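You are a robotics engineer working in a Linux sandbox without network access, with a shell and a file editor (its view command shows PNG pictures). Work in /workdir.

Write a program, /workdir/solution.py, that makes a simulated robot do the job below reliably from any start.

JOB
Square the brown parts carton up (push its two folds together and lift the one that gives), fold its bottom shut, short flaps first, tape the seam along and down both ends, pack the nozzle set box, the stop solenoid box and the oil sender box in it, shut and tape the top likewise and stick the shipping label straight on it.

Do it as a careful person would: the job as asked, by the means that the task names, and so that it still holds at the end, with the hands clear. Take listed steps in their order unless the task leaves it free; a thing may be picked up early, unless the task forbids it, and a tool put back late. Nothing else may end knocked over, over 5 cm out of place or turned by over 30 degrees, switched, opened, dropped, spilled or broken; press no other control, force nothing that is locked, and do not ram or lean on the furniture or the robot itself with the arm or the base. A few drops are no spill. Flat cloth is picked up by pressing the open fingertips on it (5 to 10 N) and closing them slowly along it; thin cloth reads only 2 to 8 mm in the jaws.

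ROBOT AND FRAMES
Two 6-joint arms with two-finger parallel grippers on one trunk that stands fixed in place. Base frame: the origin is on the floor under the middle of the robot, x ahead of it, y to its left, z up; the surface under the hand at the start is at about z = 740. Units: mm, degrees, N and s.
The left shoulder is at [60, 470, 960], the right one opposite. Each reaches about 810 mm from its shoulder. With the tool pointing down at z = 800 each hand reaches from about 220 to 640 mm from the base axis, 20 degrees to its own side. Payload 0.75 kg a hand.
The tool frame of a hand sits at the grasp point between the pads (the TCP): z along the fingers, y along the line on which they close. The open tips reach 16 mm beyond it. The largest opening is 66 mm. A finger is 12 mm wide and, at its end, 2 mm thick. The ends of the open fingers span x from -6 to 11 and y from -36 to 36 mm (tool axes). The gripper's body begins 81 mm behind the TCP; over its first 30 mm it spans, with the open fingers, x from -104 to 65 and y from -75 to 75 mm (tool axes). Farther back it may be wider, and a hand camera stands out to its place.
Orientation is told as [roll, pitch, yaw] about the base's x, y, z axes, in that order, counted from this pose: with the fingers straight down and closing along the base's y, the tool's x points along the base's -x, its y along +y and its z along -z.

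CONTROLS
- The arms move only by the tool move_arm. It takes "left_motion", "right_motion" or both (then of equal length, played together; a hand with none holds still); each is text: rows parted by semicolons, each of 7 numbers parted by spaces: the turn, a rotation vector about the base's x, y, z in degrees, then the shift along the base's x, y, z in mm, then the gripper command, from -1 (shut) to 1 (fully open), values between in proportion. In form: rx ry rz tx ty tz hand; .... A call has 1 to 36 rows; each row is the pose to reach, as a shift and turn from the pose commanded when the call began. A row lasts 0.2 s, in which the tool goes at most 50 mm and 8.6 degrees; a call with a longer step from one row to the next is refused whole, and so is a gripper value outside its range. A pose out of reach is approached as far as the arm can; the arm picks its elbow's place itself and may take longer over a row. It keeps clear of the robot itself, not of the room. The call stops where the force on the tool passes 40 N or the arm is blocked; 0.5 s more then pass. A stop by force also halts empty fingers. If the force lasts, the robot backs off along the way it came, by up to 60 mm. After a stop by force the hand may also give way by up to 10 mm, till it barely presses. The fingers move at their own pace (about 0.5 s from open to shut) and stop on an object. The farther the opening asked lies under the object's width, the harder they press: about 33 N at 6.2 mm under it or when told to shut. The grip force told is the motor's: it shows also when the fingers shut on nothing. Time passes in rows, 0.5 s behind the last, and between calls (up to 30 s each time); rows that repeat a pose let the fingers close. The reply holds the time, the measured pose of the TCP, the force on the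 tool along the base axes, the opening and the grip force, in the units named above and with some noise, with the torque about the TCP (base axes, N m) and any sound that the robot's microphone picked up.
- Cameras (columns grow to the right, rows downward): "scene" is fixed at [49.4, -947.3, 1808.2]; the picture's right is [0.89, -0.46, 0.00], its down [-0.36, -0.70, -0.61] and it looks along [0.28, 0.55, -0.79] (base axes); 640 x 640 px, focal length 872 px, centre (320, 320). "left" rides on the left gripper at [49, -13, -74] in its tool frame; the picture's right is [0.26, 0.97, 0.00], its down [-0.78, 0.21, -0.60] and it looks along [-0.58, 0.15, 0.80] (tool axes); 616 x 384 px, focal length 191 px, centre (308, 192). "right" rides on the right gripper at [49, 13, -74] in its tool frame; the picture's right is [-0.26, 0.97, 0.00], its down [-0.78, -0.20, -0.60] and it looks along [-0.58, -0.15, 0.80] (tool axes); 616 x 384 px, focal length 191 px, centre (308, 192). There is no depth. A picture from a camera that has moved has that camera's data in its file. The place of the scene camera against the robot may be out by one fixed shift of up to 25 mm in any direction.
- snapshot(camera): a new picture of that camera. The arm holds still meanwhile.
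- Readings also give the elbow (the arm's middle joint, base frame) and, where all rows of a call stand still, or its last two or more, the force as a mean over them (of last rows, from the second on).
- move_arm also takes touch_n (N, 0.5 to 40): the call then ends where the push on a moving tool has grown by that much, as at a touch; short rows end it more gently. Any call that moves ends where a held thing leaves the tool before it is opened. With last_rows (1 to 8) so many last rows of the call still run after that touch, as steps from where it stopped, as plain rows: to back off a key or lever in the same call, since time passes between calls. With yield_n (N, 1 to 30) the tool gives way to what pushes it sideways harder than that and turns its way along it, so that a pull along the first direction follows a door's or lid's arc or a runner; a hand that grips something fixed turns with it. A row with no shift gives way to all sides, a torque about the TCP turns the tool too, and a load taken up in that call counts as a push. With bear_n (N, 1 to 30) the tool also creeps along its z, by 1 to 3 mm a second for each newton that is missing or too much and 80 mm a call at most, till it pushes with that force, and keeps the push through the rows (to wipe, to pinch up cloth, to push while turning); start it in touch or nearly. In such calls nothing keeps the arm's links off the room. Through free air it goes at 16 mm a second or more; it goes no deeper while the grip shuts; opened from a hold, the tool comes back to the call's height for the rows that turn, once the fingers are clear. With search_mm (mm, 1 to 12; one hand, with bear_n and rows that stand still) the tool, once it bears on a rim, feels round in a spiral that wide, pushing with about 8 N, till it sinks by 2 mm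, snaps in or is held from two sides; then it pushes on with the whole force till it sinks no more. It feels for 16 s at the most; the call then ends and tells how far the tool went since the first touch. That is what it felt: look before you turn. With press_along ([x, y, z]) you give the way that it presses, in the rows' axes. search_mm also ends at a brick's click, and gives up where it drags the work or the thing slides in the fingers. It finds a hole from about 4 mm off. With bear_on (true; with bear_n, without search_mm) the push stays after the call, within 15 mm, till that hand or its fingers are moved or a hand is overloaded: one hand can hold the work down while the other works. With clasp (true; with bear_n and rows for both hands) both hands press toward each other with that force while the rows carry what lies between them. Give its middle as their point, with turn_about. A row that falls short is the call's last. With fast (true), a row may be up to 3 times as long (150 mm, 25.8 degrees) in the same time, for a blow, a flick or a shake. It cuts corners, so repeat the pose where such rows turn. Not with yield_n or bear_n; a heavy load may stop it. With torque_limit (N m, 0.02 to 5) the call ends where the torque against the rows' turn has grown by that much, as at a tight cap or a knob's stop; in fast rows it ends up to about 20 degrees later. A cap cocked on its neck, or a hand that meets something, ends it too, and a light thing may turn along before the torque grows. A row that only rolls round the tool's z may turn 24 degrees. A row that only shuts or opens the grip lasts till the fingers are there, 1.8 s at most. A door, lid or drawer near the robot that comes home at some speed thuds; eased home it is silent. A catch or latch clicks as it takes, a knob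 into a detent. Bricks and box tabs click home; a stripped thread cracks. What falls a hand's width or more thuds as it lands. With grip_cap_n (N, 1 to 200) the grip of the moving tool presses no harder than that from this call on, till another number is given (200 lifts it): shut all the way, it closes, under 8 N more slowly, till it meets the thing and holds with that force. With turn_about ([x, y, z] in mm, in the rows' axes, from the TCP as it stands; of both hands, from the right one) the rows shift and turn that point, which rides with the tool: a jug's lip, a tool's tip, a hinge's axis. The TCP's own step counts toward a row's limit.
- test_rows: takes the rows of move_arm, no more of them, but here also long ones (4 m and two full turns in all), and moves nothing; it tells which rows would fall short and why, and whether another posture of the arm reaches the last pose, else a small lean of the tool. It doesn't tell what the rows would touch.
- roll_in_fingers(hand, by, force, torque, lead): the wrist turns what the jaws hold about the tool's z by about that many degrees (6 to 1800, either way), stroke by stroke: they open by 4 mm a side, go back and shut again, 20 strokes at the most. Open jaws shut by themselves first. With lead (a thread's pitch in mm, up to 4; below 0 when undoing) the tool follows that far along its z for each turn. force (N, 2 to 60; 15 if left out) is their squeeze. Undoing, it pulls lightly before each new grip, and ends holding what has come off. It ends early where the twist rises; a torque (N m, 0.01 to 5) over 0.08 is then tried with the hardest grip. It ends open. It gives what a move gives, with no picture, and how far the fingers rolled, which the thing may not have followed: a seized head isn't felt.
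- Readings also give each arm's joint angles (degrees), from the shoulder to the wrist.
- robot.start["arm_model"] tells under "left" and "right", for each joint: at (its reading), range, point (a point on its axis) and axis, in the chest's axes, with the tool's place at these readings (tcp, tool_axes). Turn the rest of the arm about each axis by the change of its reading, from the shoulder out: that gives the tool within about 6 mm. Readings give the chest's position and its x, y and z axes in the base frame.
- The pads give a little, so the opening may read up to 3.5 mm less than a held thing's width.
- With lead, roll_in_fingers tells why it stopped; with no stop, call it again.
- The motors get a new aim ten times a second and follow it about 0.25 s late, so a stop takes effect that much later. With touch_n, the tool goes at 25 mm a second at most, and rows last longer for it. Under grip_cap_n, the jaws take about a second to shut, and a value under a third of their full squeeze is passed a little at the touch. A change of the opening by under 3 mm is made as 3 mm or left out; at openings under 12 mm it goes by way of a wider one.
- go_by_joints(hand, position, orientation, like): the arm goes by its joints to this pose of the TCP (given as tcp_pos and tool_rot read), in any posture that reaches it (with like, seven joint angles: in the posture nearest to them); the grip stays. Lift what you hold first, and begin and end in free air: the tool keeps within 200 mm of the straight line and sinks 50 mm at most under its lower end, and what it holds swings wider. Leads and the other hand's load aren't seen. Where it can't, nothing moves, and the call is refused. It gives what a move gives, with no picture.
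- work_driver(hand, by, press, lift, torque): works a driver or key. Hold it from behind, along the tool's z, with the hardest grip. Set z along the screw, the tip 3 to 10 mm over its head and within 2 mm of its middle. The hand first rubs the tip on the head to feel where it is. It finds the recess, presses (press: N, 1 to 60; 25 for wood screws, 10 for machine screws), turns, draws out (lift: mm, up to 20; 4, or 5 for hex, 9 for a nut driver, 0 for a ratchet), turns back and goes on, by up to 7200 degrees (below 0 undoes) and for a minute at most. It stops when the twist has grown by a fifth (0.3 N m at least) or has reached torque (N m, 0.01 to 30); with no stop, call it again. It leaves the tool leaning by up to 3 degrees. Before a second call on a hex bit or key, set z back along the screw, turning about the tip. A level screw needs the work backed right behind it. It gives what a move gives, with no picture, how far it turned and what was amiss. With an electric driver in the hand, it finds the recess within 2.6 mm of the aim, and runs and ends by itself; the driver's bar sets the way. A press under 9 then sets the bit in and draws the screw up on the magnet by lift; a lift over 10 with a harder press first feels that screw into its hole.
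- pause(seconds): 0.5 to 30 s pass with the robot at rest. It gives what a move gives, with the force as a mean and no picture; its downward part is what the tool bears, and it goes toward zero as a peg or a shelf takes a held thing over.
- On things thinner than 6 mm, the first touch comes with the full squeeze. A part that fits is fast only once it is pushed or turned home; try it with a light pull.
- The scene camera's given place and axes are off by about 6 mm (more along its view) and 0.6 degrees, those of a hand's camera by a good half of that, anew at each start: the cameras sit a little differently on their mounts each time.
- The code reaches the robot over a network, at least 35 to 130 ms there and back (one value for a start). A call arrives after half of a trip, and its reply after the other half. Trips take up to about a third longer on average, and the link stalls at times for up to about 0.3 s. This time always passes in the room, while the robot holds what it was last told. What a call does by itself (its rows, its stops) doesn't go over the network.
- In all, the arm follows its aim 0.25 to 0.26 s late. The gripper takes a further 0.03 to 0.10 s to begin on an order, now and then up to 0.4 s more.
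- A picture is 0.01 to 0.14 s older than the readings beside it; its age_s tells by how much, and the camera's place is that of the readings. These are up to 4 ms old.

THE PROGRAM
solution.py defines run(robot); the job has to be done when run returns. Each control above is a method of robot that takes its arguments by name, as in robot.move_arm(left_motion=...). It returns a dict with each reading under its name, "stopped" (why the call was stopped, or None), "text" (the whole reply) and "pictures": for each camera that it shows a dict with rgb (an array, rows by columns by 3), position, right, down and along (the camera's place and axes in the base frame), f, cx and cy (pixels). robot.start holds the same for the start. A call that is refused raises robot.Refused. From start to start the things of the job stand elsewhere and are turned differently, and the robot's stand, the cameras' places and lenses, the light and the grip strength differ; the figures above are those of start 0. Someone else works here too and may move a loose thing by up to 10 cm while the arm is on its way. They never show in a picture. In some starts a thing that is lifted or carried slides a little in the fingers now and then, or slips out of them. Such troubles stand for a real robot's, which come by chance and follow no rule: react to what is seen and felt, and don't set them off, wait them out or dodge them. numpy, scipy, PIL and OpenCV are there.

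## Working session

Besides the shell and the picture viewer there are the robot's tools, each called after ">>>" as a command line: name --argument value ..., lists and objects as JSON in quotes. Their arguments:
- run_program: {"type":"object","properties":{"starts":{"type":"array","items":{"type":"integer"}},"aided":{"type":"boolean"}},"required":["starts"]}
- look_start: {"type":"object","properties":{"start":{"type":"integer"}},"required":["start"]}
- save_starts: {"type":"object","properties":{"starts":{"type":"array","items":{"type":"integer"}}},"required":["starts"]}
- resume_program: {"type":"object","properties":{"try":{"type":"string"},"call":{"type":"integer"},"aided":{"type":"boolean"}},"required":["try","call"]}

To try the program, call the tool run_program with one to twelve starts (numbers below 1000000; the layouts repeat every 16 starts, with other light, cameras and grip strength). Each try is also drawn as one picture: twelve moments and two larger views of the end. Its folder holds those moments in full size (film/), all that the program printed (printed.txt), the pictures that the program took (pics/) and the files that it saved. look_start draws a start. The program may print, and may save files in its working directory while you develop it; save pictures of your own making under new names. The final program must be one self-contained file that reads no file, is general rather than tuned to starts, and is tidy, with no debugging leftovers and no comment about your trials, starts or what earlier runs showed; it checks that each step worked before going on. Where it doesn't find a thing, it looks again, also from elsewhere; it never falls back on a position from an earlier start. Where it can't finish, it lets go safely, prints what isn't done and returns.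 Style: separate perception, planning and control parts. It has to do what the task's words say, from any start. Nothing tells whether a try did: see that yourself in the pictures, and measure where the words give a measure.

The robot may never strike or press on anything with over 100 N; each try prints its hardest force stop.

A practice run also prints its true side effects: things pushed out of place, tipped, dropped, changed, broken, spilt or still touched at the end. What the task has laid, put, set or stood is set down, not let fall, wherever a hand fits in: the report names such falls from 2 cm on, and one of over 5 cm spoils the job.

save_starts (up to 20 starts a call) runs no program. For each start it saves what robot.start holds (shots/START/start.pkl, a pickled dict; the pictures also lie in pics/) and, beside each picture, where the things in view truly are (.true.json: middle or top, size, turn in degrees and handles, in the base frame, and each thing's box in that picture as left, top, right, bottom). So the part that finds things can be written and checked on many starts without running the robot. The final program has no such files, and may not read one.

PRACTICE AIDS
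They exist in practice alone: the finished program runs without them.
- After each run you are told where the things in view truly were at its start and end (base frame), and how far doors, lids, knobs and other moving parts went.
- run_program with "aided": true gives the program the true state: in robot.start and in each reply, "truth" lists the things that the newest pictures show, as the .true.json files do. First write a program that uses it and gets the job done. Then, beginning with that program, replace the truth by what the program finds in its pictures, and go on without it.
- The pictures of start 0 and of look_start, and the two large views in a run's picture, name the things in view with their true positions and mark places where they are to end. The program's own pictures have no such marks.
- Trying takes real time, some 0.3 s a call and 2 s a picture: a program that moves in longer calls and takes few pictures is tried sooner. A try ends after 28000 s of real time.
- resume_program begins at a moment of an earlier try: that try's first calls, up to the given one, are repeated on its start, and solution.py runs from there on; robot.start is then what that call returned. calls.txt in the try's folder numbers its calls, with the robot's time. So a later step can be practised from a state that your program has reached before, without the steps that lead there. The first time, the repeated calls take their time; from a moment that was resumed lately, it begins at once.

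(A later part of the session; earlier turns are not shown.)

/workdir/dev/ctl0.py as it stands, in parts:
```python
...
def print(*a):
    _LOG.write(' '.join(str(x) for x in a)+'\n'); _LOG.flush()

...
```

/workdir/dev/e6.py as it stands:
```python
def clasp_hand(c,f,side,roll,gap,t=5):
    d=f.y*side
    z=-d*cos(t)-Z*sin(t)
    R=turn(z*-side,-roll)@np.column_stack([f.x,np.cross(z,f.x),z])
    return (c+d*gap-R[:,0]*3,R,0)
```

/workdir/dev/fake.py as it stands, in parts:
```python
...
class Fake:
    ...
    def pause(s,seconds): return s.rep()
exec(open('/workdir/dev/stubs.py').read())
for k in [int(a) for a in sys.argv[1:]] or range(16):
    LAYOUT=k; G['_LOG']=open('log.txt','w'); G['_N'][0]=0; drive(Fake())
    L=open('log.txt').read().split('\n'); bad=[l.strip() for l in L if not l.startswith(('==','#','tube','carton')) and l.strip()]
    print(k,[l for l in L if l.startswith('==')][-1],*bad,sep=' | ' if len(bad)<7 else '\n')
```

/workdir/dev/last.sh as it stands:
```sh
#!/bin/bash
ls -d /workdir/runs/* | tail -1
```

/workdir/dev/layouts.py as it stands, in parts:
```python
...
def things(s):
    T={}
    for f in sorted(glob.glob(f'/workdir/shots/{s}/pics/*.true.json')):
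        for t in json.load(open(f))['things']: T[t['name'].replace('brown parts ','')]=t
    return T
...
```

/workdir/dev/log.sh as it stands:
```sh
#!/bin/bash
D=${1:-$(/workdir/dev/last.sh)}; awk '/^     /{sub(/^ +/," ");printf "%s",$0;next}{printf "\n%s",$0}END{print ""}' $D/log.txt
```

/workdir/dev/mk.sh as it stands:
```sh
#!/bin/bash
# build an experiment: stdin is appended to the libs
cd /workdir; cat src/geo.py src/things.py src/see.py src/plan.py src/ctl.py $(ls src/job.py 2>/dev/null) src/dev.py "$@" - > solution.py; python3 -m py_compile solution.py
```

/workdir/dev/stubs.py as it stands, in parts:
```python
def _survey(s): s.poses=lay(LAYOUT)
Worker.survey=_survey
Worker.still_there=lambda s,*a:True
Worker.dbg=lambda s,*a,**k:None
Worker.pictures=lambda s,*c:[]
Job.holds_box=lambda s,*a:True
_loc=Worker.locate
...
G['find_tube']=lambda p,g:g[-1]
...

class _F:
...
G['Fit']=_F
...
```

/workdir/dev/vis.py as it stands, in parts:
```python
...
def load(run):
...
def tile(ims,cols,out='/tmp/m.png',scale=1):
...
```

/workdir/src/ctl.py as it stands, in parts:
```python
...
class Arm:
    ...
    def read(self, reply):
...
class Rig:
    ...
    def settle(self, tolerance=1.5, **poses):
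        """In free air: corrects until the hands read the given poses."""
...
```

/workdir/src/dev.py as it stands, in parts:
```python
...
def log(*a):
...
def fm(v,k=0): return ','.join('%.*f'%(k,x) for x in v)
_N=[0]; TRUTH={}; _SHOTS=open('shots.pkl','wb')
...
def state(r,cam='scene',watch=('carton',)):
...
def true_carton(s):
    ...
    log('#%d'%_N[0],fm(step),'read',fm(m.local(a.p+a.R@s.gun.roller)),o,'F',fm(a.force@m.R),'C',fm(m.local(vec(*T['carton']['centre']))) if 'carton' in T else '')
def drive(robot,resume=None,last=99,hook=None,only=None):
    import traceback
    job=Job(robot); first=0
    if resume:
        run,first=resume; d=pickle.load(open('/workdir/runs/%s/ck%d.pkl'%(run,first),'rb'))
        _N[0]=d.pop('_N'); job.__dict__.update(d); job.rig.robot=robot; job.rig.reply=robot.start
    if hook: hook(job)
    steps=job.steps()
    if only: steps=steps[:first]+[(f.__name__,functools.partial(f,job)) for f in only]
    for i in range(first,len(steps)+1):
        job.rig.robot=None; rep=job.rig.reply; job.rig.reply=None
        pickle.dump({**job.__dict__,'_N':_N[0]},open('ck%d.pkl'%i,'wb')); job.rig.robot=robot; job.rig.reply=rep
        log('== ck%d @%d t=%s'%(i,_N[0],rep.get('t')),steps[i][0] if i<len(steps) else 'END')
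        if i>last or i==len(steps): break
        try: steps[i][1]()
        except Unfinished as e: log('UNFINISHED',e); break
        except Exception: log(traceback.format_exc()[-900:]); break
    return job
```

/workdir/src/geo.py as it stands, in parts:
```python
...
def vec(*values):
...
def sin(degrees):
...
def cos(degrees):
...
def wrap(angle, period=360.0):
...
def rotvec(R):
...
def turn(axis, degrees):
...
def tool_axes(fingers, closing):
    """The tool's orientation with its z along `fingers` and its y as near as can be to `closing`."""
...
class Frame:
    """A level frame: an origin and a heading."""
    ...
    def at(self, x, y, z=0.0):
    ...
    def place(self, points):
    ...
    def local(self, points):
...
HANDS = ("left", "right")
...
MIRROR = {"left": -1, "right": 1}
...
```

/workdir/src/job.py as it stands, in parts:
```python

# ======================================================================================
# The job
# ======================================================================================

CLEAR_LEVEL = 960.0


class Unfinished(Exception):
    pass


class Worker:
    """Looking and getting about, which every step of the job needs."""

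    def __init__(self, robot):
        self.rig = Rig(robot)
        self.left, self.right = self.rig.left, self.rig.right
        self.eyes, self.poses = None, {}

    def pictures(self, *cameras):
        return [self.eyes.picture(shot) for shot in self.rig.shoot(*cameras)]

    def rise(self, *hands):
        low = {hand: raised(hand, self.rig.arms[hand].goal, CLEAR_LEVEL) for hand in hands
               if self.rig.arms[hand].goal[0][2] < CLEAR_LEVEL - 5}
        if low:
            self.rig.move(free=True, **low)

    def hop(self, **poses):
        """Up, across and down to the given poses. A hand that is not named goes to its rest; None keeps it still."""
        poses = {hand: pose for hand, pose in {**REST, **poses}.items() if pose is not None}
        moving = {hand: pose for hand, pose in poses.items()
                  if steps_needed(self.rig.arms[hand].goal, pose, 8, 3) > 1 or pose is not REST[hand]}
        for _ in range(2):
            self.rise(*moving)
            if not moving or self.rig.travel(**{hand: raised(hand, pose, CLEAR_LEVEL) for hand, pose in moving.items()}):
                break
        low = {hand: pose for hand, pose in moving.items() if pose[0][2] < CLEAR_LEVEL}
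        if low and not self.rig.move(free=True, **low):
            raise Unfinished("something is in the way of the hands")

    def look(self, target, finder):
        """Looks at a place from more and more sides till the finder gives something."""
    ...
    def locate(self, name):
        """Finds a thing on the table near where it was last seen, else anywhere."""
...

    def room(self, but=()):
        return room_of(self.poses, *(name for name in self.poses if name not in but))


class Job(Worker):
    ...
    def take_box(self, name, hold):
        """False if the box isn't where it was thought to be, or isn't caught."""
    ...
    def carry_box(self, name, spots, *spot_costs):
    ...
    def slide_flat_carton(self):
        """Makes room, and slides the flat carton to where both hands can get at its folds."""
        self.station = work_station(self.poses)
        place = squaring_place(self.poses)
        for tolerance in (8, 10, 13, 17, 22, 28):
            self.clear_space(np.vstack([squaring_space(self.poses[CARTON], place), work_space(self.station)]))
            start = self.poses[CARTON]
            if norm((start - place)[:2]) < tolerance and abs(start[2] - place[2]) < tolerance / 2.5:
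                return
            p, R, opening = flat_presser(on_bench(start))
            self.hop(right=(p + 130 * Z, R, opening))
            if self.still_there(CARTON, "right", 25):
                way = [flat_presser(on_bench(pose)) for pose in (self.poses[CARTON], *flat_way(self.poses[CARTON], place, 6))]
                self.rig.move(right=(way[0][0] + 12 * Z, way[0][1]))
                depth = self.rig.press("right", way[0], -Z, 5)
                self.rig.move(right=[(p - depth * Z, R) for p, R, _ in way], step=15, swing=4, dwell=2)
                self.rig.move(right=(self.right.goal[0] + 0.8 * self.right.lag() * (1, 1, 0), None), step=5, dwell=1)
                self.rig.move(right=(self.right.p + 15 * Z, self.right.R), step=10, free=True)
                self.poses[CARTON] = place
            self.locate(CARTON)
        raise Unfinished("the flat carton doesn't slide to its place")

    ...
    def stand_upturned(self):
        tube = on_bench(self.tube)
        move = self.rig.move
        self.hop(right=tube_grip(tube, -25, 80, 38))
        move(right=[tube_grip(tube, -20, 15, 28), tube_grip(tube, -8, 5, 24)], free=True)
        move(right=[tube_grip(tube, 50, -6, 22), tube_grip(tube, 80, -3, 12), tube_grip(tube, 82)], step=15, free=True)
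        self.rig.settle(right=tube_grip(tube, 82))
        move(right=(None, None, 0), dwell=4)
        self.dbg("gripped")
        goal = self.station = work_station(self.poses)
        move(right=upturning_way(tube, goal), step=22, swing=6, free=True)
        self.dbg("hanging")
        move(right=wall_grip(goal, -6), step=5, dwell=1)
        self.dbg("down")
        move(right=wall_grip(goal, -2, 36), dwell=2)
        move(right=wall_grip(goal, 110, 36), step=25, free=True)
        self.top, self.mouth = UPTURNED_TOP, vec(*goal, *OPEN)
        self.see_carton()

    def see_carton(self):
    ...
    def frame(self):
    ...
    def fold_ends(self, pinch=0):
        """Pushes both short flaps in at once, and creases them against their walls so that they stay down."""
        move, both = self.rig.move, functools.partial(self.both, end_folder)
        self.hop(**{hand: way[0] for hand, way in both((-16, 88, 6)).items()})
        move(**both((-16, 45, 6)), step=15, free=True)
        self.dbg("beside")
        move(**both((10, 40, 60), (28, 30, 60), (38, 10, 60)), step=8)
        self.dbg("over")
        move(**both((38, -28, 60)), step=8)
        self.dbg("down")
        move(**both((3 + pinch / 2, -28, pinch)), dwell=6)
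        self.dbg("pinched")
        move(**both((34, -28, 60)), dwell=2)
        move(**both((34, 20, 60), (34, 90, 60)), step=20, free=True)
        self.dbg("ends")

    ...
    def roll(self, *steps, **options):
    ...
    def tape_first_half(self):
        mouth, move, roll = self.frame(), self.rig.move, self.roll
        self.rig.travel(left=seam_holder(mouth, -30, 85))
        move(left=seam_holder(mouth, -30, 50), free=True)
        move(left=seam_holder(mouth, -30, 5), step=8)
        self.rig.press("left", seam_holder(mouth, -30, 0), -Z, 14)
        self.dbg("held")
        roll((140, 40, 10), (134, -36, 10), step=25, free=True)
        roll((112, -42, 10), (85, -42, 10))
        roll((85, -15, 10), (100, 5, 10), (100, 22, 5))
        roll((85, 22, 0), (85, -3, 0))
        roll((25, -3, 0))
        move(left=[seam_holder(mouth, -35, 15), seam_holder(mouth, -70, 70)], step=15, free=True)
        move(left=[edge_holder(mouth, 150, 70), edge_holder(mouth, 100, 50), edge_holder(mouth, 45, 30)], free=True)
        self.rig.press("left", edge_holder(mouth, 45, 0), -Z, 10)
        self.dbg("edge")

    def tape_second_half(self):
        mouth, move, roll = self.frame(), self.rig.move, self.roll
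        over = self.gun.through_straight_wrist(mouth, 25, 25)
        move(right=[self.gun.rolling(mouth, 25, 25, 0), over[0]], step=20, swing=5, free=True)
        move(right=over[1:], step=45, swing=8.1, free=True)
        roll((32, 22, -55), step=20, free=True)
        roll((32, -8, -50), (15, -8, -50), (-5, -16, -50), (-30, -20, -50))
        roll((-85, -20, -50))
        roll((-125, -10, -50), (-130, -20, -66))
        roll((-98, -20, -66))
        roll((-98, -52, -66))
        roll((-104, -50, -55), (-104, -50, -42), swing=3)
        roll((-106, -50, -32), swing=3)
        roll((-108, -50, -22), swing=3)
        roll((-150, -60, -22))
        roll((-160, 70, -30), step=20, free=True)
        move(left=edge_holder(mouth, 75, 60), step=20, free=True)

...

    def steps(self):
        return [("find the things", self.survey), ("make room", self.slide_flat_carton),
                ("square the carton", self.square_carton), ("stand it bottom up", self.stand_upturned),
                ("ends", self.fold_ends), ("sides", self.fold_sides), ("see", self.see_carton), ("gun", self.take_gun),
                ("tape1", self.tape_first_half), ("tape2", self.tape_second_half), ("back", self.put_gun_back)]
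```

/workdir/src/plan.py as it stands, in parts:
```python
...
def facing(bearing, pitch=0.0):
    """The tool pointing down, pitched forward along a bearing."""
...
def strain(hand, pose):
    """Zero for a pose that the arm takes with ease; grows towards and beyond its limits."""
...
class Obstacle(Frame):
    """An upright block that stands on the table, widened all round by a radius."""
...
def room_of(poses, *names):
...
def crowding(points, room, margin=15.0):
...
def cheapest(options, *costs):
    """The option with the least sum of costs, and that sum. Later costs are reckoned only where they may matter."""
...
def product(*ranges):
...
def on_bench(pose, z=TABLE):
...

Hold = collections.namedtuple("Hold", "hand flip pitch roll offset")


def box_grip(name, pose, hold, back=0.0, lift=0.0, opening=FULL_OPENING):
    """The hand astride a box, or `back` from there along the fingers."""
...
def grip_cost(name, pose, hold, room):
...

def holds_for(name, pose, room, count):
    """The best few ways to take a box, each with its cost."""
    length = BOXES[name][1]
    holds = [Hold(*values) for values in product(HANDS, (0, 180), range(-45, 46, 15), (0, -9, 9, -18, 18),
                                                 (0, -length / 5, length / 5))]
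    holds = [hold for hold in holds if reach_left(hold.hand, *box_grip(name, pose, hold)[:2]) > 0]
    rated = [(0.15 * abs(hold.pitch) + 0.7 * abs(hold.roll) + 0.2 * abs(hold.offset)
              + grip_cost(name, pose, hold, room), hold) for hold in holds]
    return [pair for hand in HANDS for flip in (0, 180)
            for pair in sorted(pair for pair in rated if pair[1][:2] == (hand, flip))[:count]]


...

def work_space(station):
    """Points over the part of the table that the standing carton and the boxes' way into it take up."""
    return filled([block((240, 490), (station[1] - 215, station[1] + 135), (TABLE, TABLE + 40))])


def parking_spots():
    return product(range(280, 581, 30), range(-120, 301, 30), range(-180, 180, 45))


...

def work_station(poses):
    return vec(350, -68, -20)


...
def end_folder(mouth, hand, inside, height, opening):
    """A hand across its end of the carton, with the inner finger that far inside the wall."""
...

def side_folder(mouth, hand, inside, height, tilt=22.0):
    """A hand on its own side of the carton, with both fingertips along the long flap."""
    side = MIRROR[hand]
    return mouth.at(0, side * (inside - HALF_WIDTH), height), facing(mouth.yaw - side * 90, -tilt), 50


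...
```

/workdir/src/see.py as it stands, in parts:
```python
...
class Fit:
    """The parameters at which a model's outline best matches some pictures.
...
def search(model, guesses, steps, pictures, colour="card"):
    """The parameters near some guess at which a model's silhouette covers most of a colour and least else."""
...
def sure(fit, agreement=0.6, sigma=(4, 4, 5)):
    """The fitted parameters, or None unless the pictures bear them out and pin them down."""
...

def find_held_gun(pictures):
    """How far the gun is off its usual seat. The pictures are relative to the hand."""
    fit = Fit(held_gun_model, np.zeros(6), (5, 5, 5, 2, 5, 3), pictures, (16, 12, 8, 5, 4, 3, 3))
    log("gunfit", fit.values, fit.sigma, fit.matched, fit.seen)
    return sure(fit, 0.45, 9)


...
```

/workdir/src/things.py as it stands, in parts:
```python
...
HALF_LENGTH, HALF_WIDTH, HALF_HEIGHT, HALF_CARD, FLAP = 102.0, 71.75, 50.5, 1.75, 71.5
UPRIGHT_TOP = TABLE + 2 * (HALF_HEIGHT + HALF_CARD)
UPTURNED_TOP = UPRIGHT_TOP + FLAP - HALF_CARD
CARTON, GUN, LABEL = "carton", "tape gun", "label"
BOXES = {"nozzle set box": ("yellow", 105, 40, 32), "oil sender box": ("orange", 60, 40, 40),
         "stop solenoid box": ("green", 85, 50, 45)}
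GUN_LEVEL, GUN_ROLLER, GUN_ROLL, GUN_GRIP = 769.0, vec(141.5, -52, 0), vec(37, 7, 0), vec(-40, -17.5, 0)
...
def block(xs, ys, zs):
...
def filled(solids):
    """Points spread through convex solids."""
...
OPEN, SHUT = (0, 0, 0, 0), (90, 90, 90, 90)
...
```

>>> resume_program --try "086_start2" --call 200

```text
start 2: the program ran to its end; ended at 294 s after 9 calls; force stops 0; side effects: none; picture: runs/087_start2/film.png
truly, at the start (base frame, mm): brown parts carton middle [390.0, -63.0, 742.0], turned -94.0 degrees; nozzle set box middle [224.0, 260.0, 756.0], turned 66.0 degrees; brown parts carton inside top [346.0, -60.0, 813.0], turned -94.0 degrees; stop solenoid box middle [317.0, 104.0, 762.0], turned -113.0 degrees; oil sender box middle [335.0, 281.0, 760.0], turned -20.0 degrees; shipping label middle [449.0, 228.0, 815.0], turned -58.0 degrees; label feeder middle [477.0, 245.0, 777.0], turned -58.0 degrees; brown parts carton left bottom flap middle [310.0, -28.0, 748.0], turned to 0.0 degrees (shut 90.0, open 0.0); brown parts carton front bottom flap middle [304.0, -57.0, 742.0], turned to 0.0 degrees (shut 90.0, open 0.0); brown parts carton back bottom flap middle [294.0, -197.0, 751.0], turned to 0.0 degrees (shut 90.0, open 0.0); brown parts carton left wall middle [393.0, -33.0, 748.0], turned to 2.0 degrees (shut 90.0, open 0.0); brown parts carton back wall middle [381.0, -203.0, 751.0], turned to 178.0 degrees (shut 90.0, open 0.0); brown parts carton left top flap middle [475.0, -39.0, 748.0], turned to 0.0 degrees (shut 90.0, open 0.0); brown parts carton front top flap middle [477.0, -70.0, 742.0], turned to 0.0 degrees (shut 90.0, open 0.0); brown parts carton back top flap middle [467.0, -209.0, 751.0],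 turned to 0.0 degrees (shut 90.0, open 0.0)
truly, at the end (base frame, mm): brown parts carton middle [368.0, 3.0, 861.0], turned 161.0 degrees; nozzle set box middle [224.0, 260.0, 756.0], turned 66.0 degrees; brown parts carton inside top [345.0, -65.0, 906.0], turned 161.0 degrees; stop solenoid box middle [307.0, 173.0, 762.0], turned -90.0 degrees; oil sender box middle [335.0, 281.0, 760.0], turned -20.0 degrees; shipping label middle [449.0, 228.0, 815.0], turned -58.0 degrees; brown parts carton left wall middle [439.0, -97.0, 861.0], turned to 88.2 degrees (shut 90.0, open 0.0); leaflet middle [701.0, -273.0, 873.0], turned -88.0 degrees; brown parts carton left bottom flap middle [406.0, -84.0, 906.0], turned to 93.6 degrees (shut 90.0, open 0.0); brown parts carton back bottom flap middle [329.0, -98.0, 912.0], turned to 90.3 degrees (shut 90.0, open 0.0); brown parts carton front bottom flap middle [356.0, -31.0, 912.0], turned to 90.5 degrees (shut 90.0, open 0.0); brown parts carton back wall middle [317.0, -131.0, 861.0], turned to 91.8 degrees (shut 90.0, open 0.0); brown parts carton front top flap middle [368.0, 3.0, 775.0], turned to 0.8 degrees (shut 90.0, open 0.0); label feeder middle [477.0, 245.0, 777.0], turned -58.0 degrees; brown parts carton right bottom flap middle [280.0, -44.0, 906.0], turned to 93.9 degrees (shut 90.0, open 0.0); brown parts carton right wall middle [246.0, -31.0, 861.0], turned to 88.2 degrees (shut 90.0, open 0.0)
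truly, parts that move: brown parts carton left bottom flap turns from 90 (shut) to 0 (open) degrees: 0 at the start, 0 to 93.7 on the way, 93.6 at the end; brown parts carton front bottom flap turns from 90 (shut) to 0 (open) degrees: 0 at the start, 0 to 90.5 on the way, 90.5 at the end; brown parts carton back bottom flap turns from 90 (shut) to 0 (open) degrees: 0 at the start, 0 to 90.5 on the way, 90.3 at the end; brown parts carton left wall turns from 90 (shut) to 0 (open) degrees: 2 at the start, 2 to 88.2 on the way, 88.2 at the end; brown parts carton back wall turns from 90 (shut) to 0 (open) degrees: 178 at the start, 91 to 178 on the way, 91.8 at the end; brown parts carton left top flap turns from 90 (shut) to 0 (open) degrees: 0 at the start, 0 to 0 on the way, -0 at the end; brown parts carton front top flap turns from 90 (shut) to 0 (open) degrees: 0 at the start, 0 to 1.1 on the way, 0.8 at the end; brown parts carton back top flap turns from 90 (shut) to 0 (open) degrees: 0 at the start, 0 to 1.6 on the way, 0.8 at the end
```

```bash
cd /workdir; dev/log.sh; cat > /tmp/t2.py <<'E'
exec(open('/workdir/dev/vis.py').read())
S=load('087_start2')
tile([cv2.resize(s.data['rgb'][:270,130:480,::-1],None,fx=1.8,fy=1.8,interpolation=cv2.INTER_CUBIC) for s in S],2)
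E
python3 /tmp/t2.py
```

```text
== ck11 @200 t=281.0 views
== ck12 @209 t=294.0 END
```

View /tmp/m.png

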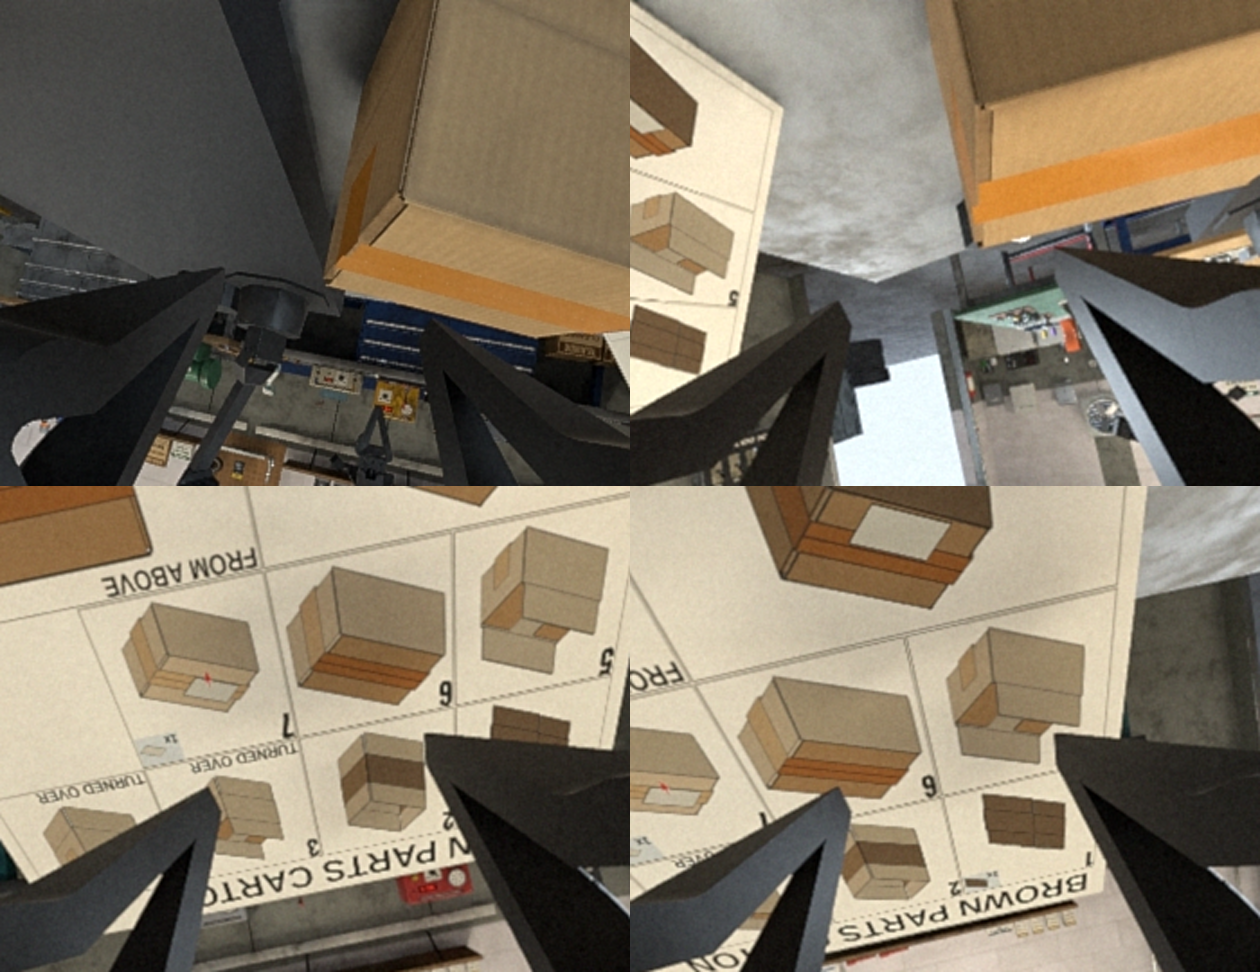

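```bash
cd /workdir; dev/mk.sh <<'EOF'
def test(s):
    move, both = s.rig.move, functools.partial(s.both, end_folder)
    s.hop(**{hand: way[0] for hand, way in both((-16, 88, 6)).items()})
    move(**both((-16, 45, 6)), step=15, free=True)
    move(**both((10, 40, 60), (28, 30, 60), (38, 10, 60)), step=8)
    for dwell in (0,0,0,10,25):
        move(**both((38,-5,60),(30, -32, 60)), step=8); state(s.rig)
        if dwell: s.rig.robot.pause(seconds=dwell); _N[0]+=1
        move(**both((38,-5,60),(38, 45, 60)), step=15,free=True); state(s.rig); log('--',dwell)
    s.rig.robot.pause(seconds=20); _N[0]+=1; state(s.rig)
def run(robot): drive(robot,resume=('083_start2',4),only=[test])
EOF
```

```text
(no output)
```

>>> resume_program --try "083_start2" --call 94 --aided true

```text
start 2: the program ran to its end; ended at 211 s after 27 calls; force stops 0; side effects: none; picture: runs/088_start2/film.png
truly, at the start (base frame, mm): brown parts carton middle [390.0, -63.0, 742.0], turned -94.0 degrees; nozzle set box middle [224.0, 260.0, 756.0], turned 66.0 degrees; brown parts carton inside top [346.0, -60.0, 813.0], turned -94.0 degrees; stop solenoid box middle [317.0, 104.0, 762.0], turned -113.0 degrees; oil sender box middle [335.0, 281.0, 760.0], turned -20.0 degrees; shipping label middle [449.0, 228.0, 815.0], turned -58.0 degrees; label feeder middle [477.0, 245.0, 777.0], turned -58.0 degrees; brown parts carton left bottom flap middle [310.0, -28.0, 748.0], turned to 0.0 degrees (shut 90.0, open 0.0); brown parts carton front bottom flap middle [304.0, -57.0, 742.0], turned to 0.0 degrees (shut 90.0, open 0.0); brown parts carton back bottom flap middle [294.0, -197.0, 751.0], turned to 0.0 degrees (shut 90.0, open 0.0); brown parts carton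 left wall middle [393.0, -33.0, 748.0], turned to 2.0 degrees (shut 90.0, open 0.0); brown parts carton back wall middle [381.0, -203.0, 751.0], turned to 178.0 degrees (shut 90.0, open 0.0); brown parts carton left top flap middle [475.0, -39.0, 748.0], turned to 0.0 degrees (shut 90.0, open 0.0); brown parts carton front top flap middle [477.0, -70.0, 742.0], turned to 0.0 degrees (shut 90.0, open 0.0); brown parts carton back top flap middle [467.0, -209.0, 751.0], turned to 0.0 degrees (shut 90.0, open 0.0)
truly, at the end (base frame, mm): brown parts carton middle [376.0, 2.0, 861.0], turned 152.0 degrees; nozzle set box middle [224.0, 260.0, 756.0], turned 66.0 degrees; brown parts carton inside top [342.0, -61.0, 906.0], turned 152.0 degrees; oil sender box middle [335.0, 281.0, 760.0], turned -20.0 degrees; shipping label middle [449.0, 228.0, 815.0], turned -58.0 degrees; brown parts carton right bottom flap middle [280.0, -29.0, 912.0], turned to 83.2 degrees (shut 90.0, open 0.0); brown parts carton left bottom flap middle [398.0, -90.0, 913.0], turned to 82.6 degrees (shut 90.0, open 0.0); brown parts carton back bottom flap middle [301.0, -122.0, 948.0], turned to -1.4 degrees (shut 90.0, open 0.0); brown parts carton front bottom flap middle [376.0, 3.0, 948.0], turned to -1.3 degrees (shut 90.0, open 0.0); brown parts carton right wall middle [249.0, -11.0, 861.0], turned to 87.2 degrees (shut 90.0, open 0.0); brown parts carton left wall middle [428.0, -108.0, 861.0], turned to 87.2 degrees (shut 90.0, open 0.0); brown parts carton back wall middle [302.0, -121.0, 861.0], turned to 92.8 degrees (shut 90.0, open 0.0); brown parts carton right top flap middle [249.0, -11.0, 779.0], turned to -0.0 degrees (shut 90.0, open 0.0); brown parts carton left top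 flap middle [428.0, -108.0, 779.0], turned to -0.0 degrees (shut 90.0, open 0.0); brown parts carton back top flap middle [302.0, -121.0, 775.0], turned to 0.4 degrees (shut 90.0, open 0.0); brown parts carton front top flap middle [376.0, 2.0, 775.0], turned to 0.2 degrees (shut 90.0, open 0.0)
truly, parts that move: brown parts carton left bottom flap turns from 90 (shut) to 0 (open) degrees: 0 at the start, 0 to 136.9 on the way, 82.6 at the end; brown parts carton front bottom flap turns from 90 (shut) to 0 (open) degrees: 0 at the start, -1.5 to 0.4 on the way, -1.3 at the end; brown parts carton back bottom flap turns from 90 (shut) to 0 (open) degrees: 0 at the start, -1.9 to 0 on the way, -1.4 at the end; brown parts carton left wall turns from 90 (shut) to 0 (open) degrees: 2 at the start, 2 to 87.6 on the way, 87.2 at the end; brown parts carton back wall turns from 90 (shut) to 0 (open) degrees: 178 at the start, 92.4 to 178 on the way, 92.8 at the end; brown parts carton left top flap turns from 90 (shut) to 0 (open) degrees: 0 at the start, 0 to 0 on the way, -0 at the end; brown parts carton front top flap turns from 90 (shut) to 0 (open) degrees: 0 at the start, 0 to 1.6 on the way, 0.2 at the end; brown parts carton back top flap turns from 90 (shut) to 0 (open) degrees: 0 at the start, -1.7 to 0.4 on the way, 0.4 at the end
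```

```bash
cd /workdir; dev/log.sh
```

```text
== ck4 @94 t=126.1 test CARTON(369,0,861)y160t90 lbf=129 lw=87 rbf=133 CARTON(373,0,861)y159t90 lbf=66 lw=87 rbf=68
-- 0 CARTON(373,-1,861)y159t90 lbf=130 lw=87 rbf=138 CARTON(374,-1,861)y157t90 lbf=69 lw=87 rbf=72
-- 0 CARTON(374,0,861)y157t90 lbf=129 lw=87 rbf=136 CARTON(372,1,861)y156t90 lbf=71 lw=87 rbf=74
-- 0 CARTON(373,1,861)y156t90 lbf=128 lw=87 rbf=136 CARTON(371,3,861)y154t90 lbf=79 lw=87 rbf=83
-- 10 CARTON(372,3,861)y154t90 lbf=132 lw=87 rbf=134 CARTON(376,2,861)y152t90 lbf=83 lw=87 rbf=83
-- 25 CARTON(376,2,861)y152t90 lbf=83 lw=87 rbf=83
== ck5 @121 t=190.2 END
```

```bash
cd /workdir; python3 - <<'E'
s=open('src/plan.py').read()
s=s.replace('''def side_folder(mouth, hand, inside, height, tilt=22.0):
    """A hand on its own side of the carton, with both fingertips along the long flap."""
    side = MIRROR[hand]
    return mouth.at(0, side * (inside - HALF_WIDTH), height), facing(mouth.yaw - side * 90, -tilt), 50
''','''def side_folder(mouth, hand, inside, height, tilt=22.0, along=0.0):
    """A hand on its own side of the carton, with both fingertips along the long flap."""
    side = MIRROR[hand]
    return mouth.at(along, side * (inside - HALF_WIDTH), height), facing(mouth.yaw - side * 90, -tilt), 50
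''')
s=s.replace('''def holds_for(name, pose, room, count):
    """The best few ways to take a box, each with its cost."""
    length = BOXES[name][1]
    holds = [Hold(*values) for values in product(HANDS, (0, 180), range(-45, 46, 15), (0, -9, 9, -18, 18),
                                                 (0, -length / 5, length / 5))]
''','''def holds_for(name, pose, room, count):
    """The best few ways to take a box, each with its cost."""
    length = BOXES[name][1]
    holds = [Hold(*values) for values in product(HANDS, (0, 180), range(-45, 46, 15), ROLLS, (0, -length / 5, length / 5))]
''')
s=s.replace('''Hold = collections.namedtuple("Hold", "hand flip pitch roll offset")
''','''Hold = collections.namedtuple("Hold", "hand flip pitch roll offset")
ROLLS = (0, -9, 9, -18, 18)
''')
s+='''

# ======================================================================================
# Planning: turning the carton over, and packing it
# ======================================================================================

def clasper(bench, hand, along, height, gap, turned):
    """A shut hand, nearly level, on its own side wall. Both roll together to turn the carton end over end."""
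    side = -MIRROR[hand]
    R = tool_axes(-side * bench.y * cos(5) - Z * sin(5), side * bench.x)
    R = turn(R[:, 2], -side * turned) @ R
    return bench.at(along, side * gap, height) - 3 * R[:, 0], R, 0


def end_grip(bench, depth, rise=0.0, pitch=0.0, opening=0.0):
    """The right hand astride the upper end wall of the tipped carton, `depth` past the flap's edge."""
    p = bench.at(depth - 118, 0, 2 * HALF_LENGTH + HALF_CARD + rise)
    return p, turn(bench.y, pitch) @ tool_axes(bench.x, -Z), opening


def upright_grip(pose, lift, opening=0.0):
    """That same grip once the carton stands on its bottom."""
    return on_bench(pose, UPRIGHT_TOP).at(HALF_LENGTH, 0, -19 + lift), facing(pose[2] + 90), opening


# The boxes lie across the carton, side by side: how far along it, and how far the hand leans to get there.
PLACES = {"nozzle set box": (-55, 19), "stop solenoid box": (-5, 0), "oil sender box": (53, -18)}
PACKING_PITCH = -8


def packing_hold(name, pose, room):
    """The best way for the left hand to take a box such that it fits into the carton with it, and its cost."""
    holds = [Hold("left", *values, BOXES[name][1] / 6) for values in product((0, 180), PACKING_PITCH + vec(0, 7, -7), ROLLS)]
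    return cheapest(holds, lambda hold: 0.7 * abs(hold.pitch - PACKING_PITCH) + 0.7 * abs(hold.roll),
                    lambda hold: grip_cost(name, pose, hold, room))


def in_carton(name, mouth, hold, lift, opening=0.0):
    along, lean = PLACES[name]
    pose = (*mouth.at(along, 0)[:2], mouth.yaw + 90)
    lift += 4 * HALF_CARD + BOXES[name][2] / 2 * abs(sin(lean))
    return box_grip(name, pose, Hold("left", 0, PACKING_PITCH, lean, hold.offset), lift=lift, opening=opening)


def standing_obstacle(pose):
    return Obstacle(pose, (-106, 106), (-140, 140), UPTURNED_TOP)
'''
open('src/plan.py','w').write(s)
s=open('src/things.py').read()
s=s.replace('''BOXES = {"nozzle set box": ("yellow", 105, 40, 32), "oil sender box": ("orange", 60, 40, 40),
         "stop solenoid box": ("green", 85, 50, 45)}''','''BOXES = {"nozzle set box": ("yellow", 105, 40, 32), "stop solenoid box": ("green", 85, 50, 45),
         "oil sender box": ("orange", 60, 40, 40)}''')
open('src/things.py','w').write(s)
s=open('src/see.py').read()
s=s.replace('''def find_held_gun''','''def find_tipped_carton(pictures, guess):
    return sure(Fit(tipped_carton, search(tipped_carton, [guess], (25, 25, 12), pictures), (15, 15, 8), pictures))


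def find_held_gun''')
open('src/see.py','w').write(s)
s=open('src/job.py').read()
s=s.replace('''    def steps(self):''','''    # ---- turning over

    def tip_over(self):
        move, bench = self.rig.move, on_bench(self.mouth)

        def both(*steps):
            return {hand: [clasper(bench, hand, *step) for step in steps] for hand in HANDS}

        self.hop(**{hand: way[0] for hand, way in both((-35, 230, 105, 0)).items()})
        move(**both((-35, 140, 92, 0)), free=True)
        self.rig.settle(**{hand: way[0] for hand, way in both((-35, 140, 86, 0)).items()})
        move(**both((-35, 140, 69, 0)), step=4)
        self.dbg("clasped")
        move(**both((-35, 165, 69, 0)), step=10)
        move(**both(*((-35 + 50 * k, 165 + 55 * sin(180 * k) - 5 * k, 69, 90 * k) for k in np.linspace(0, 1, 13)[1:])), swing=8)
        self.dbg("turned")
        move(**both((15, 134, 69, 90)), step=4)
        move(**both((15, 136, 92, 90)), step=8, free=True)
        move(**both((15, 300, 120, 90)), free=True)
        guess = vec(*bench.at(-3, 0)[:2], bench.yaw)
        self.tipped = self.look(bench.at(0, 0, 100), lambda pictures: find_tipped_carton(pictures, guess))
        log("tipped", guess, self.tipped, true_carton(self))

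    def stand_upright(self):
        move, bench, goal = self.rig.move, on_bench(self.tipped), self.station
        self.hop(right=end_grip(bench, -40, 55, 30, 50))
        move(right=end_grip(bench, -22, 0, 10, 50), free=True)
        move(right=[end_grip(bench, 20, 0, 5, 50), end_grip(bench, 70, 0, 0, 50)], step=15, free=True)
        self.rig.settle(right=end_grip(bench, 82, 0, 0, 50))
        move(right=(None, None, 0), dwell=4)
        self.dbg("gripped")
        move(right=[end_grip(bench, 82, 45), end_grip(bench, 110, 95, 35), end_grip(bench, 170, 65, 75), upright_grip(goal, 55),
                    upright_grip(goal, 15)], step=20, swing=5, free=True)
        self.dbg("hanging")
        move(right=upright_grip(goal, -3), step=5, dwell=1)
        self.dbg("down")
        move(right=upright_grip(goal, -1, 32), dwell=2)
        move(right=upright_grip(goal, 125, 32), step=25, free=True)
        self.top, self.mouth = UPRIGHT_TOP, vec(*goal, *OPEN)
        self.see_carton()

    # ---- packing

    def spread_sides(self):
        move, both = self.rig.move, functools.partial(self.both, side_folder)
        self.hop(**{hand: way[0] for hand, way in both((18, 100)).items()})
        move(**both((18, 52)), step=15, free=True)
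        move(**both((-10, 50), (-35, 37), (-48, 12), (-48, -3), (-44, -20)), step=8, dwell=10)
        self.dbg("spread")
        move(**both((-40, 15), (-25, 55), (-15, 110)), step=20, free=True)
        self.mouth[5:] = -60
        self.see_carton()

    def room(self, but=()):
        return room_of(self.poses, *(name for name in self.poses if name not in (*but, CARTON))) + [standing_obstacle(self.mouth)]

    def pack(self, name):
        move, mouth = self.rig.move, self.frame()
        self.locate(name)
        hold, cost = packing_hold(name, self.poses[name], self.room(but=[name]))
        log("hold", name, hold, cost)
        if cost > 25:
            room = self.room(but=[name])
            self.carry_box(name, parking_spots(), lambda spot: 3 * packing_hold(name, spot, room)[1])
            hold, cost = packing_hold(name, self.poses[name], room)
        if not self.take_box(name, hold):
            raise Unfinished("no box")
        move(left=box_grip(name, self.poses[name], hold, lift=40, opening=0), step=15, free=True)
        self.hop(left=in_carton(name, mouth, hold, 190))
        self.rig.settle(left=in_carton(name, mouth, hold, 150))
        move(left=in_carton(name, mouth, hold, 15), step=15)
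        self.dbg("in")
        move(left=in_carton(name, mouth, hold, -4), step=5, dwell=1)
        self.dbg("set")
        move(left=in_carton(name, mouth, hold, -2, BOXES[name][2] + 10), dwell=2)
        move(left=[in_carton(name, mouth, hold, lift, BOXES[name][2] + 10) for lift in (40, 190)], step=20, free=True)
        del self.poses[name]
        self.see_carton()
        box_dbg(self)

    def shut_top(self):
        self.fold_ends(24)

    def fold_sides_singly(self):
        mouth, move = self.frame(), self.rig.move
        way = [(-88, 2, 35), (-58, 6, 35), (-45, 34, 30), (-20, 46), (12, 46), (24, 41), (35, 26), (42, 11), (45, -4)]
        self.hop(left=side_folder(mouth, "left", -90, 60, 35), right=side_folder(mouth, "right", 42, 100, 22, 30))
        move(left=side_folder(mouth, "left", *way[0]), right=side_folder(mouth, "right", 42, -8, 22, 30), step=12)
        self.dbg("holding")
        move(left=[side_folder(mouth, "left", *step) for step in way[1:4]], step=8)
        self.dbg("up")
        move(left=[side_folder(mouth, "left", *step) for step in way[4:]], step=8)
        self.dbg("left")
        move(right=[side_folder(mouth, "right", *step) for step in ((42, 60, 22, 30), (-90, 60, 35), way[0])], step=25, free=True)
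        move(right=[side_folder(mouth, "right", *step) for step in way[1:]], step=8, dwell=10)
        self.dbg("right")
        move(**self.both(side_folder, (40, 20), (25, 60), (0, 90)), step=20, free=True)
        self.mouth[3:] = 90, 90, 48, 48
        self.see_carton()

    def steps(self):''')
s=s.replace('''("back", self.put_gun_back)]''','''("back", self.put_gun_back),
                ("tip", self.tip_over), ("upright", self.stand_upright), ("spread", self.spread_sides),
                *((name, functools.partial(self.pack, name)) for name in BOXES),
                ("ends", self.shut_top), ("sides", self.fold_sides_singly), ("gun", self.take_gun),
                ("tape1", self.tape_first_half), ("tape2", self.tape_second_half), ("back", self.put_gun_back)]''')
s=s.replace('''    def room(self, but=()):
        return room_of(self.poses, *(name for name in self.poses if name not in (*but, CARTON))) + [standing_obstacle(self.mouth)]

''','')
s=s.replace('''        return room_of(self.poses, *(name for name in self.poses if name not in but))''','''        if self.mouth is not None:
            return room_of(self.poses, *(name for name in self.poses if name not in (*but, CARTON))) + [standing_obstacle(self.mouth)]
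        return room_of(self.poses, *(name for name in self.poses if name not in but))''')
s=s.replace("self.eyes, self.poses = None, {}","self.eyes, self.poses, self.mouth = None, {}, None")
s=s.replace('''        move(**both((3 + pinch / 2, -28, pinch)), dwell=6)
        self.dbg("pinched")
        move(**both((34, -28, 60)), dwell=2)''','''        move(**both((3 + pinch * 0.9, -30, pinch)), dwell=30, grip_cap_n=12)
        move(**both((3 + pinch * 0.9, -30, pinch)), dwell=35 if pinch else 0)
        self.dbg("pinched")
        move(**both((34, -28, 60)), dwell=2, grip_cap_n=200)''')
s=s.replace("roll((-98, -52, -66))","roll((-98, -58, -64))").replace("(-104, -50, -55), (-104, -50, -42)","(-98, -58, -55), (-98, -58, -42)").replace("roll((-106, -50, -32)","roll((-100, -60, -32)").replace("roll((-108, -50, -22)","roll((-104, -64, -22)").replace("(-150, -60, -22)","(-150, -64, -22)")
s=s.replace("(134, -36, 10), step=25","(134, -46, 10), step=25").replace("roll((112, -42, 10), (85, -42, 10))","roll((112, -50, 10), (85, -50, 10))")
open('src/job.py','w').write(s)
s=open('src/dev.py').read()
s=s.replace("def drive(robot",'''def box_dbg(s):
    m=s.frame(); log('  boxes',*['%s(%s)y%dt%d'%(n[:4],fm(m.local(vec(*TRUTH[n]['centre']))),wrap(TRUTH[n]['yaw']-m.yaw-90,180),TRUTH[n]['tilt']) for n in BOXES if n in TRUTH and n not in s.poses])
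def drive(robot''')
open('src/dev.py','w').write(s)
open('dev/stubs.py','a').write("G['find_tipped_carton']=lambda p,g:g\n")
E
sed -i "s/'==','#','tube','carton'/'==','#','tube','carton','tipped','  boxes'/" dev/fake.py
dev/mk.sh <<'EOF'
exec(open('/workdir/dev/e6.py').read())
_f=Frame((0,0,0),-20)
assert all(np.abs(clasp_hand(_f.origin,_f,-MIRROR[h],270-t,70)[1]-clasper(_f,h,0,0,70,t)[1]).max()<1e-6 for h in HANDS for t in (0,90)), [(h,t,rotvec(clasp_hand(_f.origin,_f,-MIRROR[h],270-t,70)[1].T@clasper(_f,h,0,0,70,t)[1])) for h in HANDS for t in (0,90)]
def run(robot): drive(robot)
EOF
python3 dev/fake.py 2 2>&1 | tail -20
```

```text
IKWARN#132 right [  40.   27.  151.  150.   83. -179.] 395
IKWARN#133 right [  40.   27.  151.  150.   83. -179.] 395
IKWARN#134 right [  40.   27.  151.  150.   83. -179.] 395
IKWARN#135 right [  41.   26.  150.  151.   83. -179.] 392
IKWARN#136 right [  43.   25.  148.  152.   79. -177.] 383
hold nozzle set box Hold(hand='left', flip=0, pitch=np.float64(-8.0), roll=9, offset=17.5) 6.3
IKWARN#170 left [ 57.  60.  11.  21. 118. 137.] -2
IKWARN#171 left [ 57.  60.  11.  20. 116. 136.] -3
IKWARN#172 left [ 57.  63.  11.  20. 114. 135.] -8
IKWARN#173 left [ 57.  63.  11.  20. 114. 135.] -8
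IKWARN#174 left [ 57.  63.  11.  20. 114. 135.] -8
IKWARN#175 left [ 57.  56.  23.  18. 108. 133.] 3
IKWARN#178 left [ 57.  62.  24.  18. 103. 131.] 4
hold stop solenoid box Hold(hand='left', flip=180, pitch=np.float64(-15.0), roll=0, offset=14.166666666666666) 4.8999999999999995
IKWARN#190 left [ 59.  59.  18.   6.  98. 130.] 1
IKWARN#194 left [ 59.  56.  27.   6.  93. 129.] 6
IKWARN#195 left [ 59.  52.  17.   7. 102. 123.] 1
hold oil sender box Hold(hand='left', flip=0, pitch=np.float64(-8.0), roll=0, offset=10.0) 0.0
IKWARN#213 left [ 60.  58.  17.  -5.  86. 128.] 1
IKWARN#214 left [ 59.  55.  17.  -4.  89. 120.] 1
```

```bash
cd /workdir; python3 - <<'E'
s=open('src/plan.py').read()
s=s.replace("R = turn(R[:, 2], -side * turned) @ R","R = turn(R[:, 2], -side * (turned + 12)) @ R")
a=s.index("def work_space"); b=s.index("def parking_spots")
s=s[:a]+s[b:]
a=s.index("def work_station"); b=s.index("# =====",a)
s=s[:a]+s[b:]
s=s.replace("PACKING_PITCH = -8","PACKING_PITCH = -10")
s+='''

# ======================================================================================
# Planning: where the standing carton is worked on
# ======================================================================================

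STANDING_POINTS = filled([block((-106, 106), (-76, 76), (0, 50, 100))])
GUN_POINTS = filled([block((100, 160), (-32, 32), (35, 100)), block((160, 265), (-32, 32), (90, 150))])


def taping_place(poses):
    room = room_of(poses, GUN, LABEL)
    return vec(*cheapest(product(range(352, 363, 5), range(-100, -59, 8), (-20,)), lambda v: abs(v[0] - 362) + 0.2 * abs(v[1] + 68),
                         lambda v: crowding(on_bench(v).place(np.vstack([STANDING_POINTS, GUN_POINTS])), room, 28))[0])


def packing_place(poses):
    def reach(place):
        mouth = on_bench(place, UPRIGHT_TOP)
        packing = [in_carton(name, mouth, Hold("left", 0, 0, 0, BOXES[name][1] / 6), lift) for name in BOXES for lift in (0, 150)]
        return sum(strain("left", pose) for pose in packing) + strain("right", end_folder(mouth, "right", -16, 88, 6))

    room = room_of(poses, GUN, LABEL)
    return vec(*cheapest(product(range(322, 351, 7), range(-60, 11, 10), (-20, -10)), lambda v: 0.2 * abs(v[0] - 350) + 0.1 * v[1],
                         reach, lambda v: 3 * crowding(on_bench(v).place(STANDING_POINTS), room, 25))[0])


def work_space(taping, packing):
    """Points over the part of the table that the carton and the hands around it take up."""
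    return np.vstack([on_bench(taping).place(filled([block((-135, 165), (-200, 110), (0, 40))])),
                      on_bench(packing).place(filled([block((-125, 125), (-100, 165), (0, 40))]))])
'''
open('src/plan.py','w').write(s)
s=open('src/job.py').read()
s=s.replace("self.station = work_station(self.poses)\n        place","self.station, self.packing = taping_place(self.poses), packing_place(self.poses)\n        log('hold places', self.station, self.packing)\n        place")
s=s.replace("work_space(self.station)","work_space(self.station, self.packing)")
s=s.replace("goal = self.station = work_station(self.poses)","goal = self.station")
s=s.replace("move, bench, goal = self.rig.move, on_bench(self.tipped), self.station","move, bench, goal = self.rig.move, on_bench(self.tipped), self.packing")
s=s.replace('''        move(**both((3 + pinch * 0.9, -30, pinch)), dwell=35 if pinch else 0)
''','''        self.mouth[:3] = self.station
        move(**both((3 + pinch * 0.9, -30, pinch)), step=6, swing=2, dwell=25 if pinch else 0)
''')
s=s.replace("(-130, -20, -66)","(-130, -20, -56)").replace("roll((-98, -20, -66))","roll((-98, -20, -56))").replace("roll((-98, -58, -64))","roll((-98, -58, -54))").replace("(-98, -58, -55), (-98, -58, -42)","(-98, -58, -42)").replace("(-150, -64, -22)","(-135, -64, -22)").replace("(-160, 70, -30)","(-145, 70, -30)")
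open('src/job.py','w').write(s)
E
dev/mk.sh <<'EOF'
def run(robot): drive(robot)
EOF
cat >> dev/fake.py <<'E'
E
python3 - <<'E'
s=open('/workdir/dev/fake.py').read()
s=s.replace("print(k,[l for l in L if l.startswith('==')][-1],*bad,sep=' | ' if len(bad)<7 else '\\n')","""bad=[re.sub(r'np.float64|Hold|hand=.left., |offset=[\\d.]+|flip=|pitch=|roll=|hold | set| box|\\.0\\b','',re.sub(r' +',' ',re.sub(r'(\\.\\d)\\d+',r'\\1',l))) for l in bad]
    print(k,[l for l in L if l.startswith('==')][-1],'takes',sum('take_box' in l for l in L),*bad[:9],sep=' | ')""")
open('/workdir/dev/fake.py','w').write(s)
E
python3 dev/fake.py 2>&1 | tail -20
```

```text
0 | == ck23 @339 t=645 END | takes | 7 | places [362. -92. -20.] [336. -50. -10.] | IKWARN#0 left [ 58. 46. 27. 0. 108. 50.] 6 | IKWARN#104 left [ 67. 48. 26. 8. 97. -42.] 5 | IKWARN#105 left [ 66. 54. 13. 9. 105. -33.] 0 | IKWARN#109 left [ 52. 50. 26. 19. 91. 124.] 5 | nozzle (180, (-10), 0, ) 0 | stop solenoid (180, (-10), 0, ) 0 | oil sender (0, (-10), -18, ) 12.6
1 | == ck1 @0 t=0 make room | takes | 5 | places [362. -68. -20.] [350. -30. -20.] | UNFINISHED the oil sender can't be moved
2 | == ck23 @311 t=620 END | takes | 5 | places [362. -68. -20.] [350. -30. -20.] | nozzle (0, (-10), 9, ) 6.3 | stop solenoid (180, (-10), 9, ) 6.3 | oil sender (0, (-10), 0, ) 0
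3 | == ck16 @192 t=380 oil sender box | takes | 3 | places [362. -68. -20.] [350. -30. -20.] | nozzle (0, (-10), 0, ) 0 | stop solenoid (0, (-10), 0, ) 0 | oil sender (0, (-10), 18, ) 18.5 | UNFINISHED no
4 | == ck23 @311 t=628 END | takes | 5 | places [362. -68. -20.] [350. -30. -20.] | IKWARN#0 left [ 57. 47. 25. 0. 109. 49.] 5 | nozzle (0, (-17), 0, ) 4.8 | stop solenoid (0, (-10), 0, ) 0 | oil sender (0, (-10), 0, ) 0
5 | == ck15 @180 t=359 stop solenoid box | takes | 6 | places [362. -68. -20.] [350. -30. -20.] | nozzle (180, (-10), 0, ) 0 | stop solenoid (180, (-17), -18, ) 47.6 | UNFINISHED the stop solenoid can't be moved
6 | == ck23 @355 t=700 END | takes | 8 | places [362. -68. -20.] [350. -30. -20.] | IKWARN#159 right [ -5. 14. 148. -172. 20. 176.] 382 | IKWARN#160 right [ -4. 16. 148. -173. 21. 177.] 381 | IKWARN#161 right [ -5. 22. 147. -174. 27. 178.] 379 | IKWARN#162 right [ -5. 20. 147. -174. 25. 178.] 377 | IKWARN#163 right [ -6. -5. 141. -200. -6. 202.] 350 | IKWARN#164 right [ -6. -15. 132. -185. -22. 187.] 308 | IKWARN#165 right [ -5. -15. 132. -180. -20. 181.] 306 | nozzle (0, (-10), 0, ) 0
7 | == ck23 @326 t=631 END | takes | 6 | places [362. -68. -20.] [350. -30. -20.] | IKWARN#0 left [ 57. 46. 27. 0. 108. 49.] 6 | nozzle (0, (-10), 0, ) 0 | stop solenoid (180, (-17), 0, ) 5.4 | oil sender (180, (-3), -9, ) 29.7 | IKWARN#319 right [ 7. 6. 146. 174. 9. -176.] 371
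8 | == ck1 @0 t=0 make room | takes | 5 | places [362. -68. -20.] [350. -30. -20.] | UNFINISHED the stop solenoid can't be moved
9 | == ck23 @318 t=625 END | takes | 5 | places [362. -68. -20.] [350. -30. -20.] | nozzle (180, (-10), -9, ) 6.3 | stop solenoid (180, (-10), 0, ) 0 | oil sender (180, (-17), 0, ) 112.5
10 | == ck1 @0 t=0 make room | takes | 6 | places [362. -68. -20.] [350. -30. -20.] | UNFINISHED the oil sender can't be moved
11 | == ck1 @0 t=0 make room | takes | 5 | places [362. -68. -20.] [350. -30. -20.] | UNFINISHED the stop solenoid can't be moved
12 | == ck1 @0 t=0 make room | takes | 6 | places [362. -68. -20.] [350. -30. -20.] | UNFINISHED the oil sender can't be moved
13 | == ck14 @168 t=339 nozzle set box | takes | 3 | places [362. -68. -20.] [350. -30. -20.] | nozzle (0, (-10), 0, ) 0 | UNFINISHED no
14 | == ck1 @0 t=0 make room | takes | 5 | places [362. -68. -20.] [350. -30. -20.] | UNFINISHED the stop solenoid can't be moved
15 | == ck1 @0 t=0 make room | takes | 6 | places [ 362. -100. -20.] [329. -50. -10.] | UNFINISHED the stop solenoid can't be moved
```

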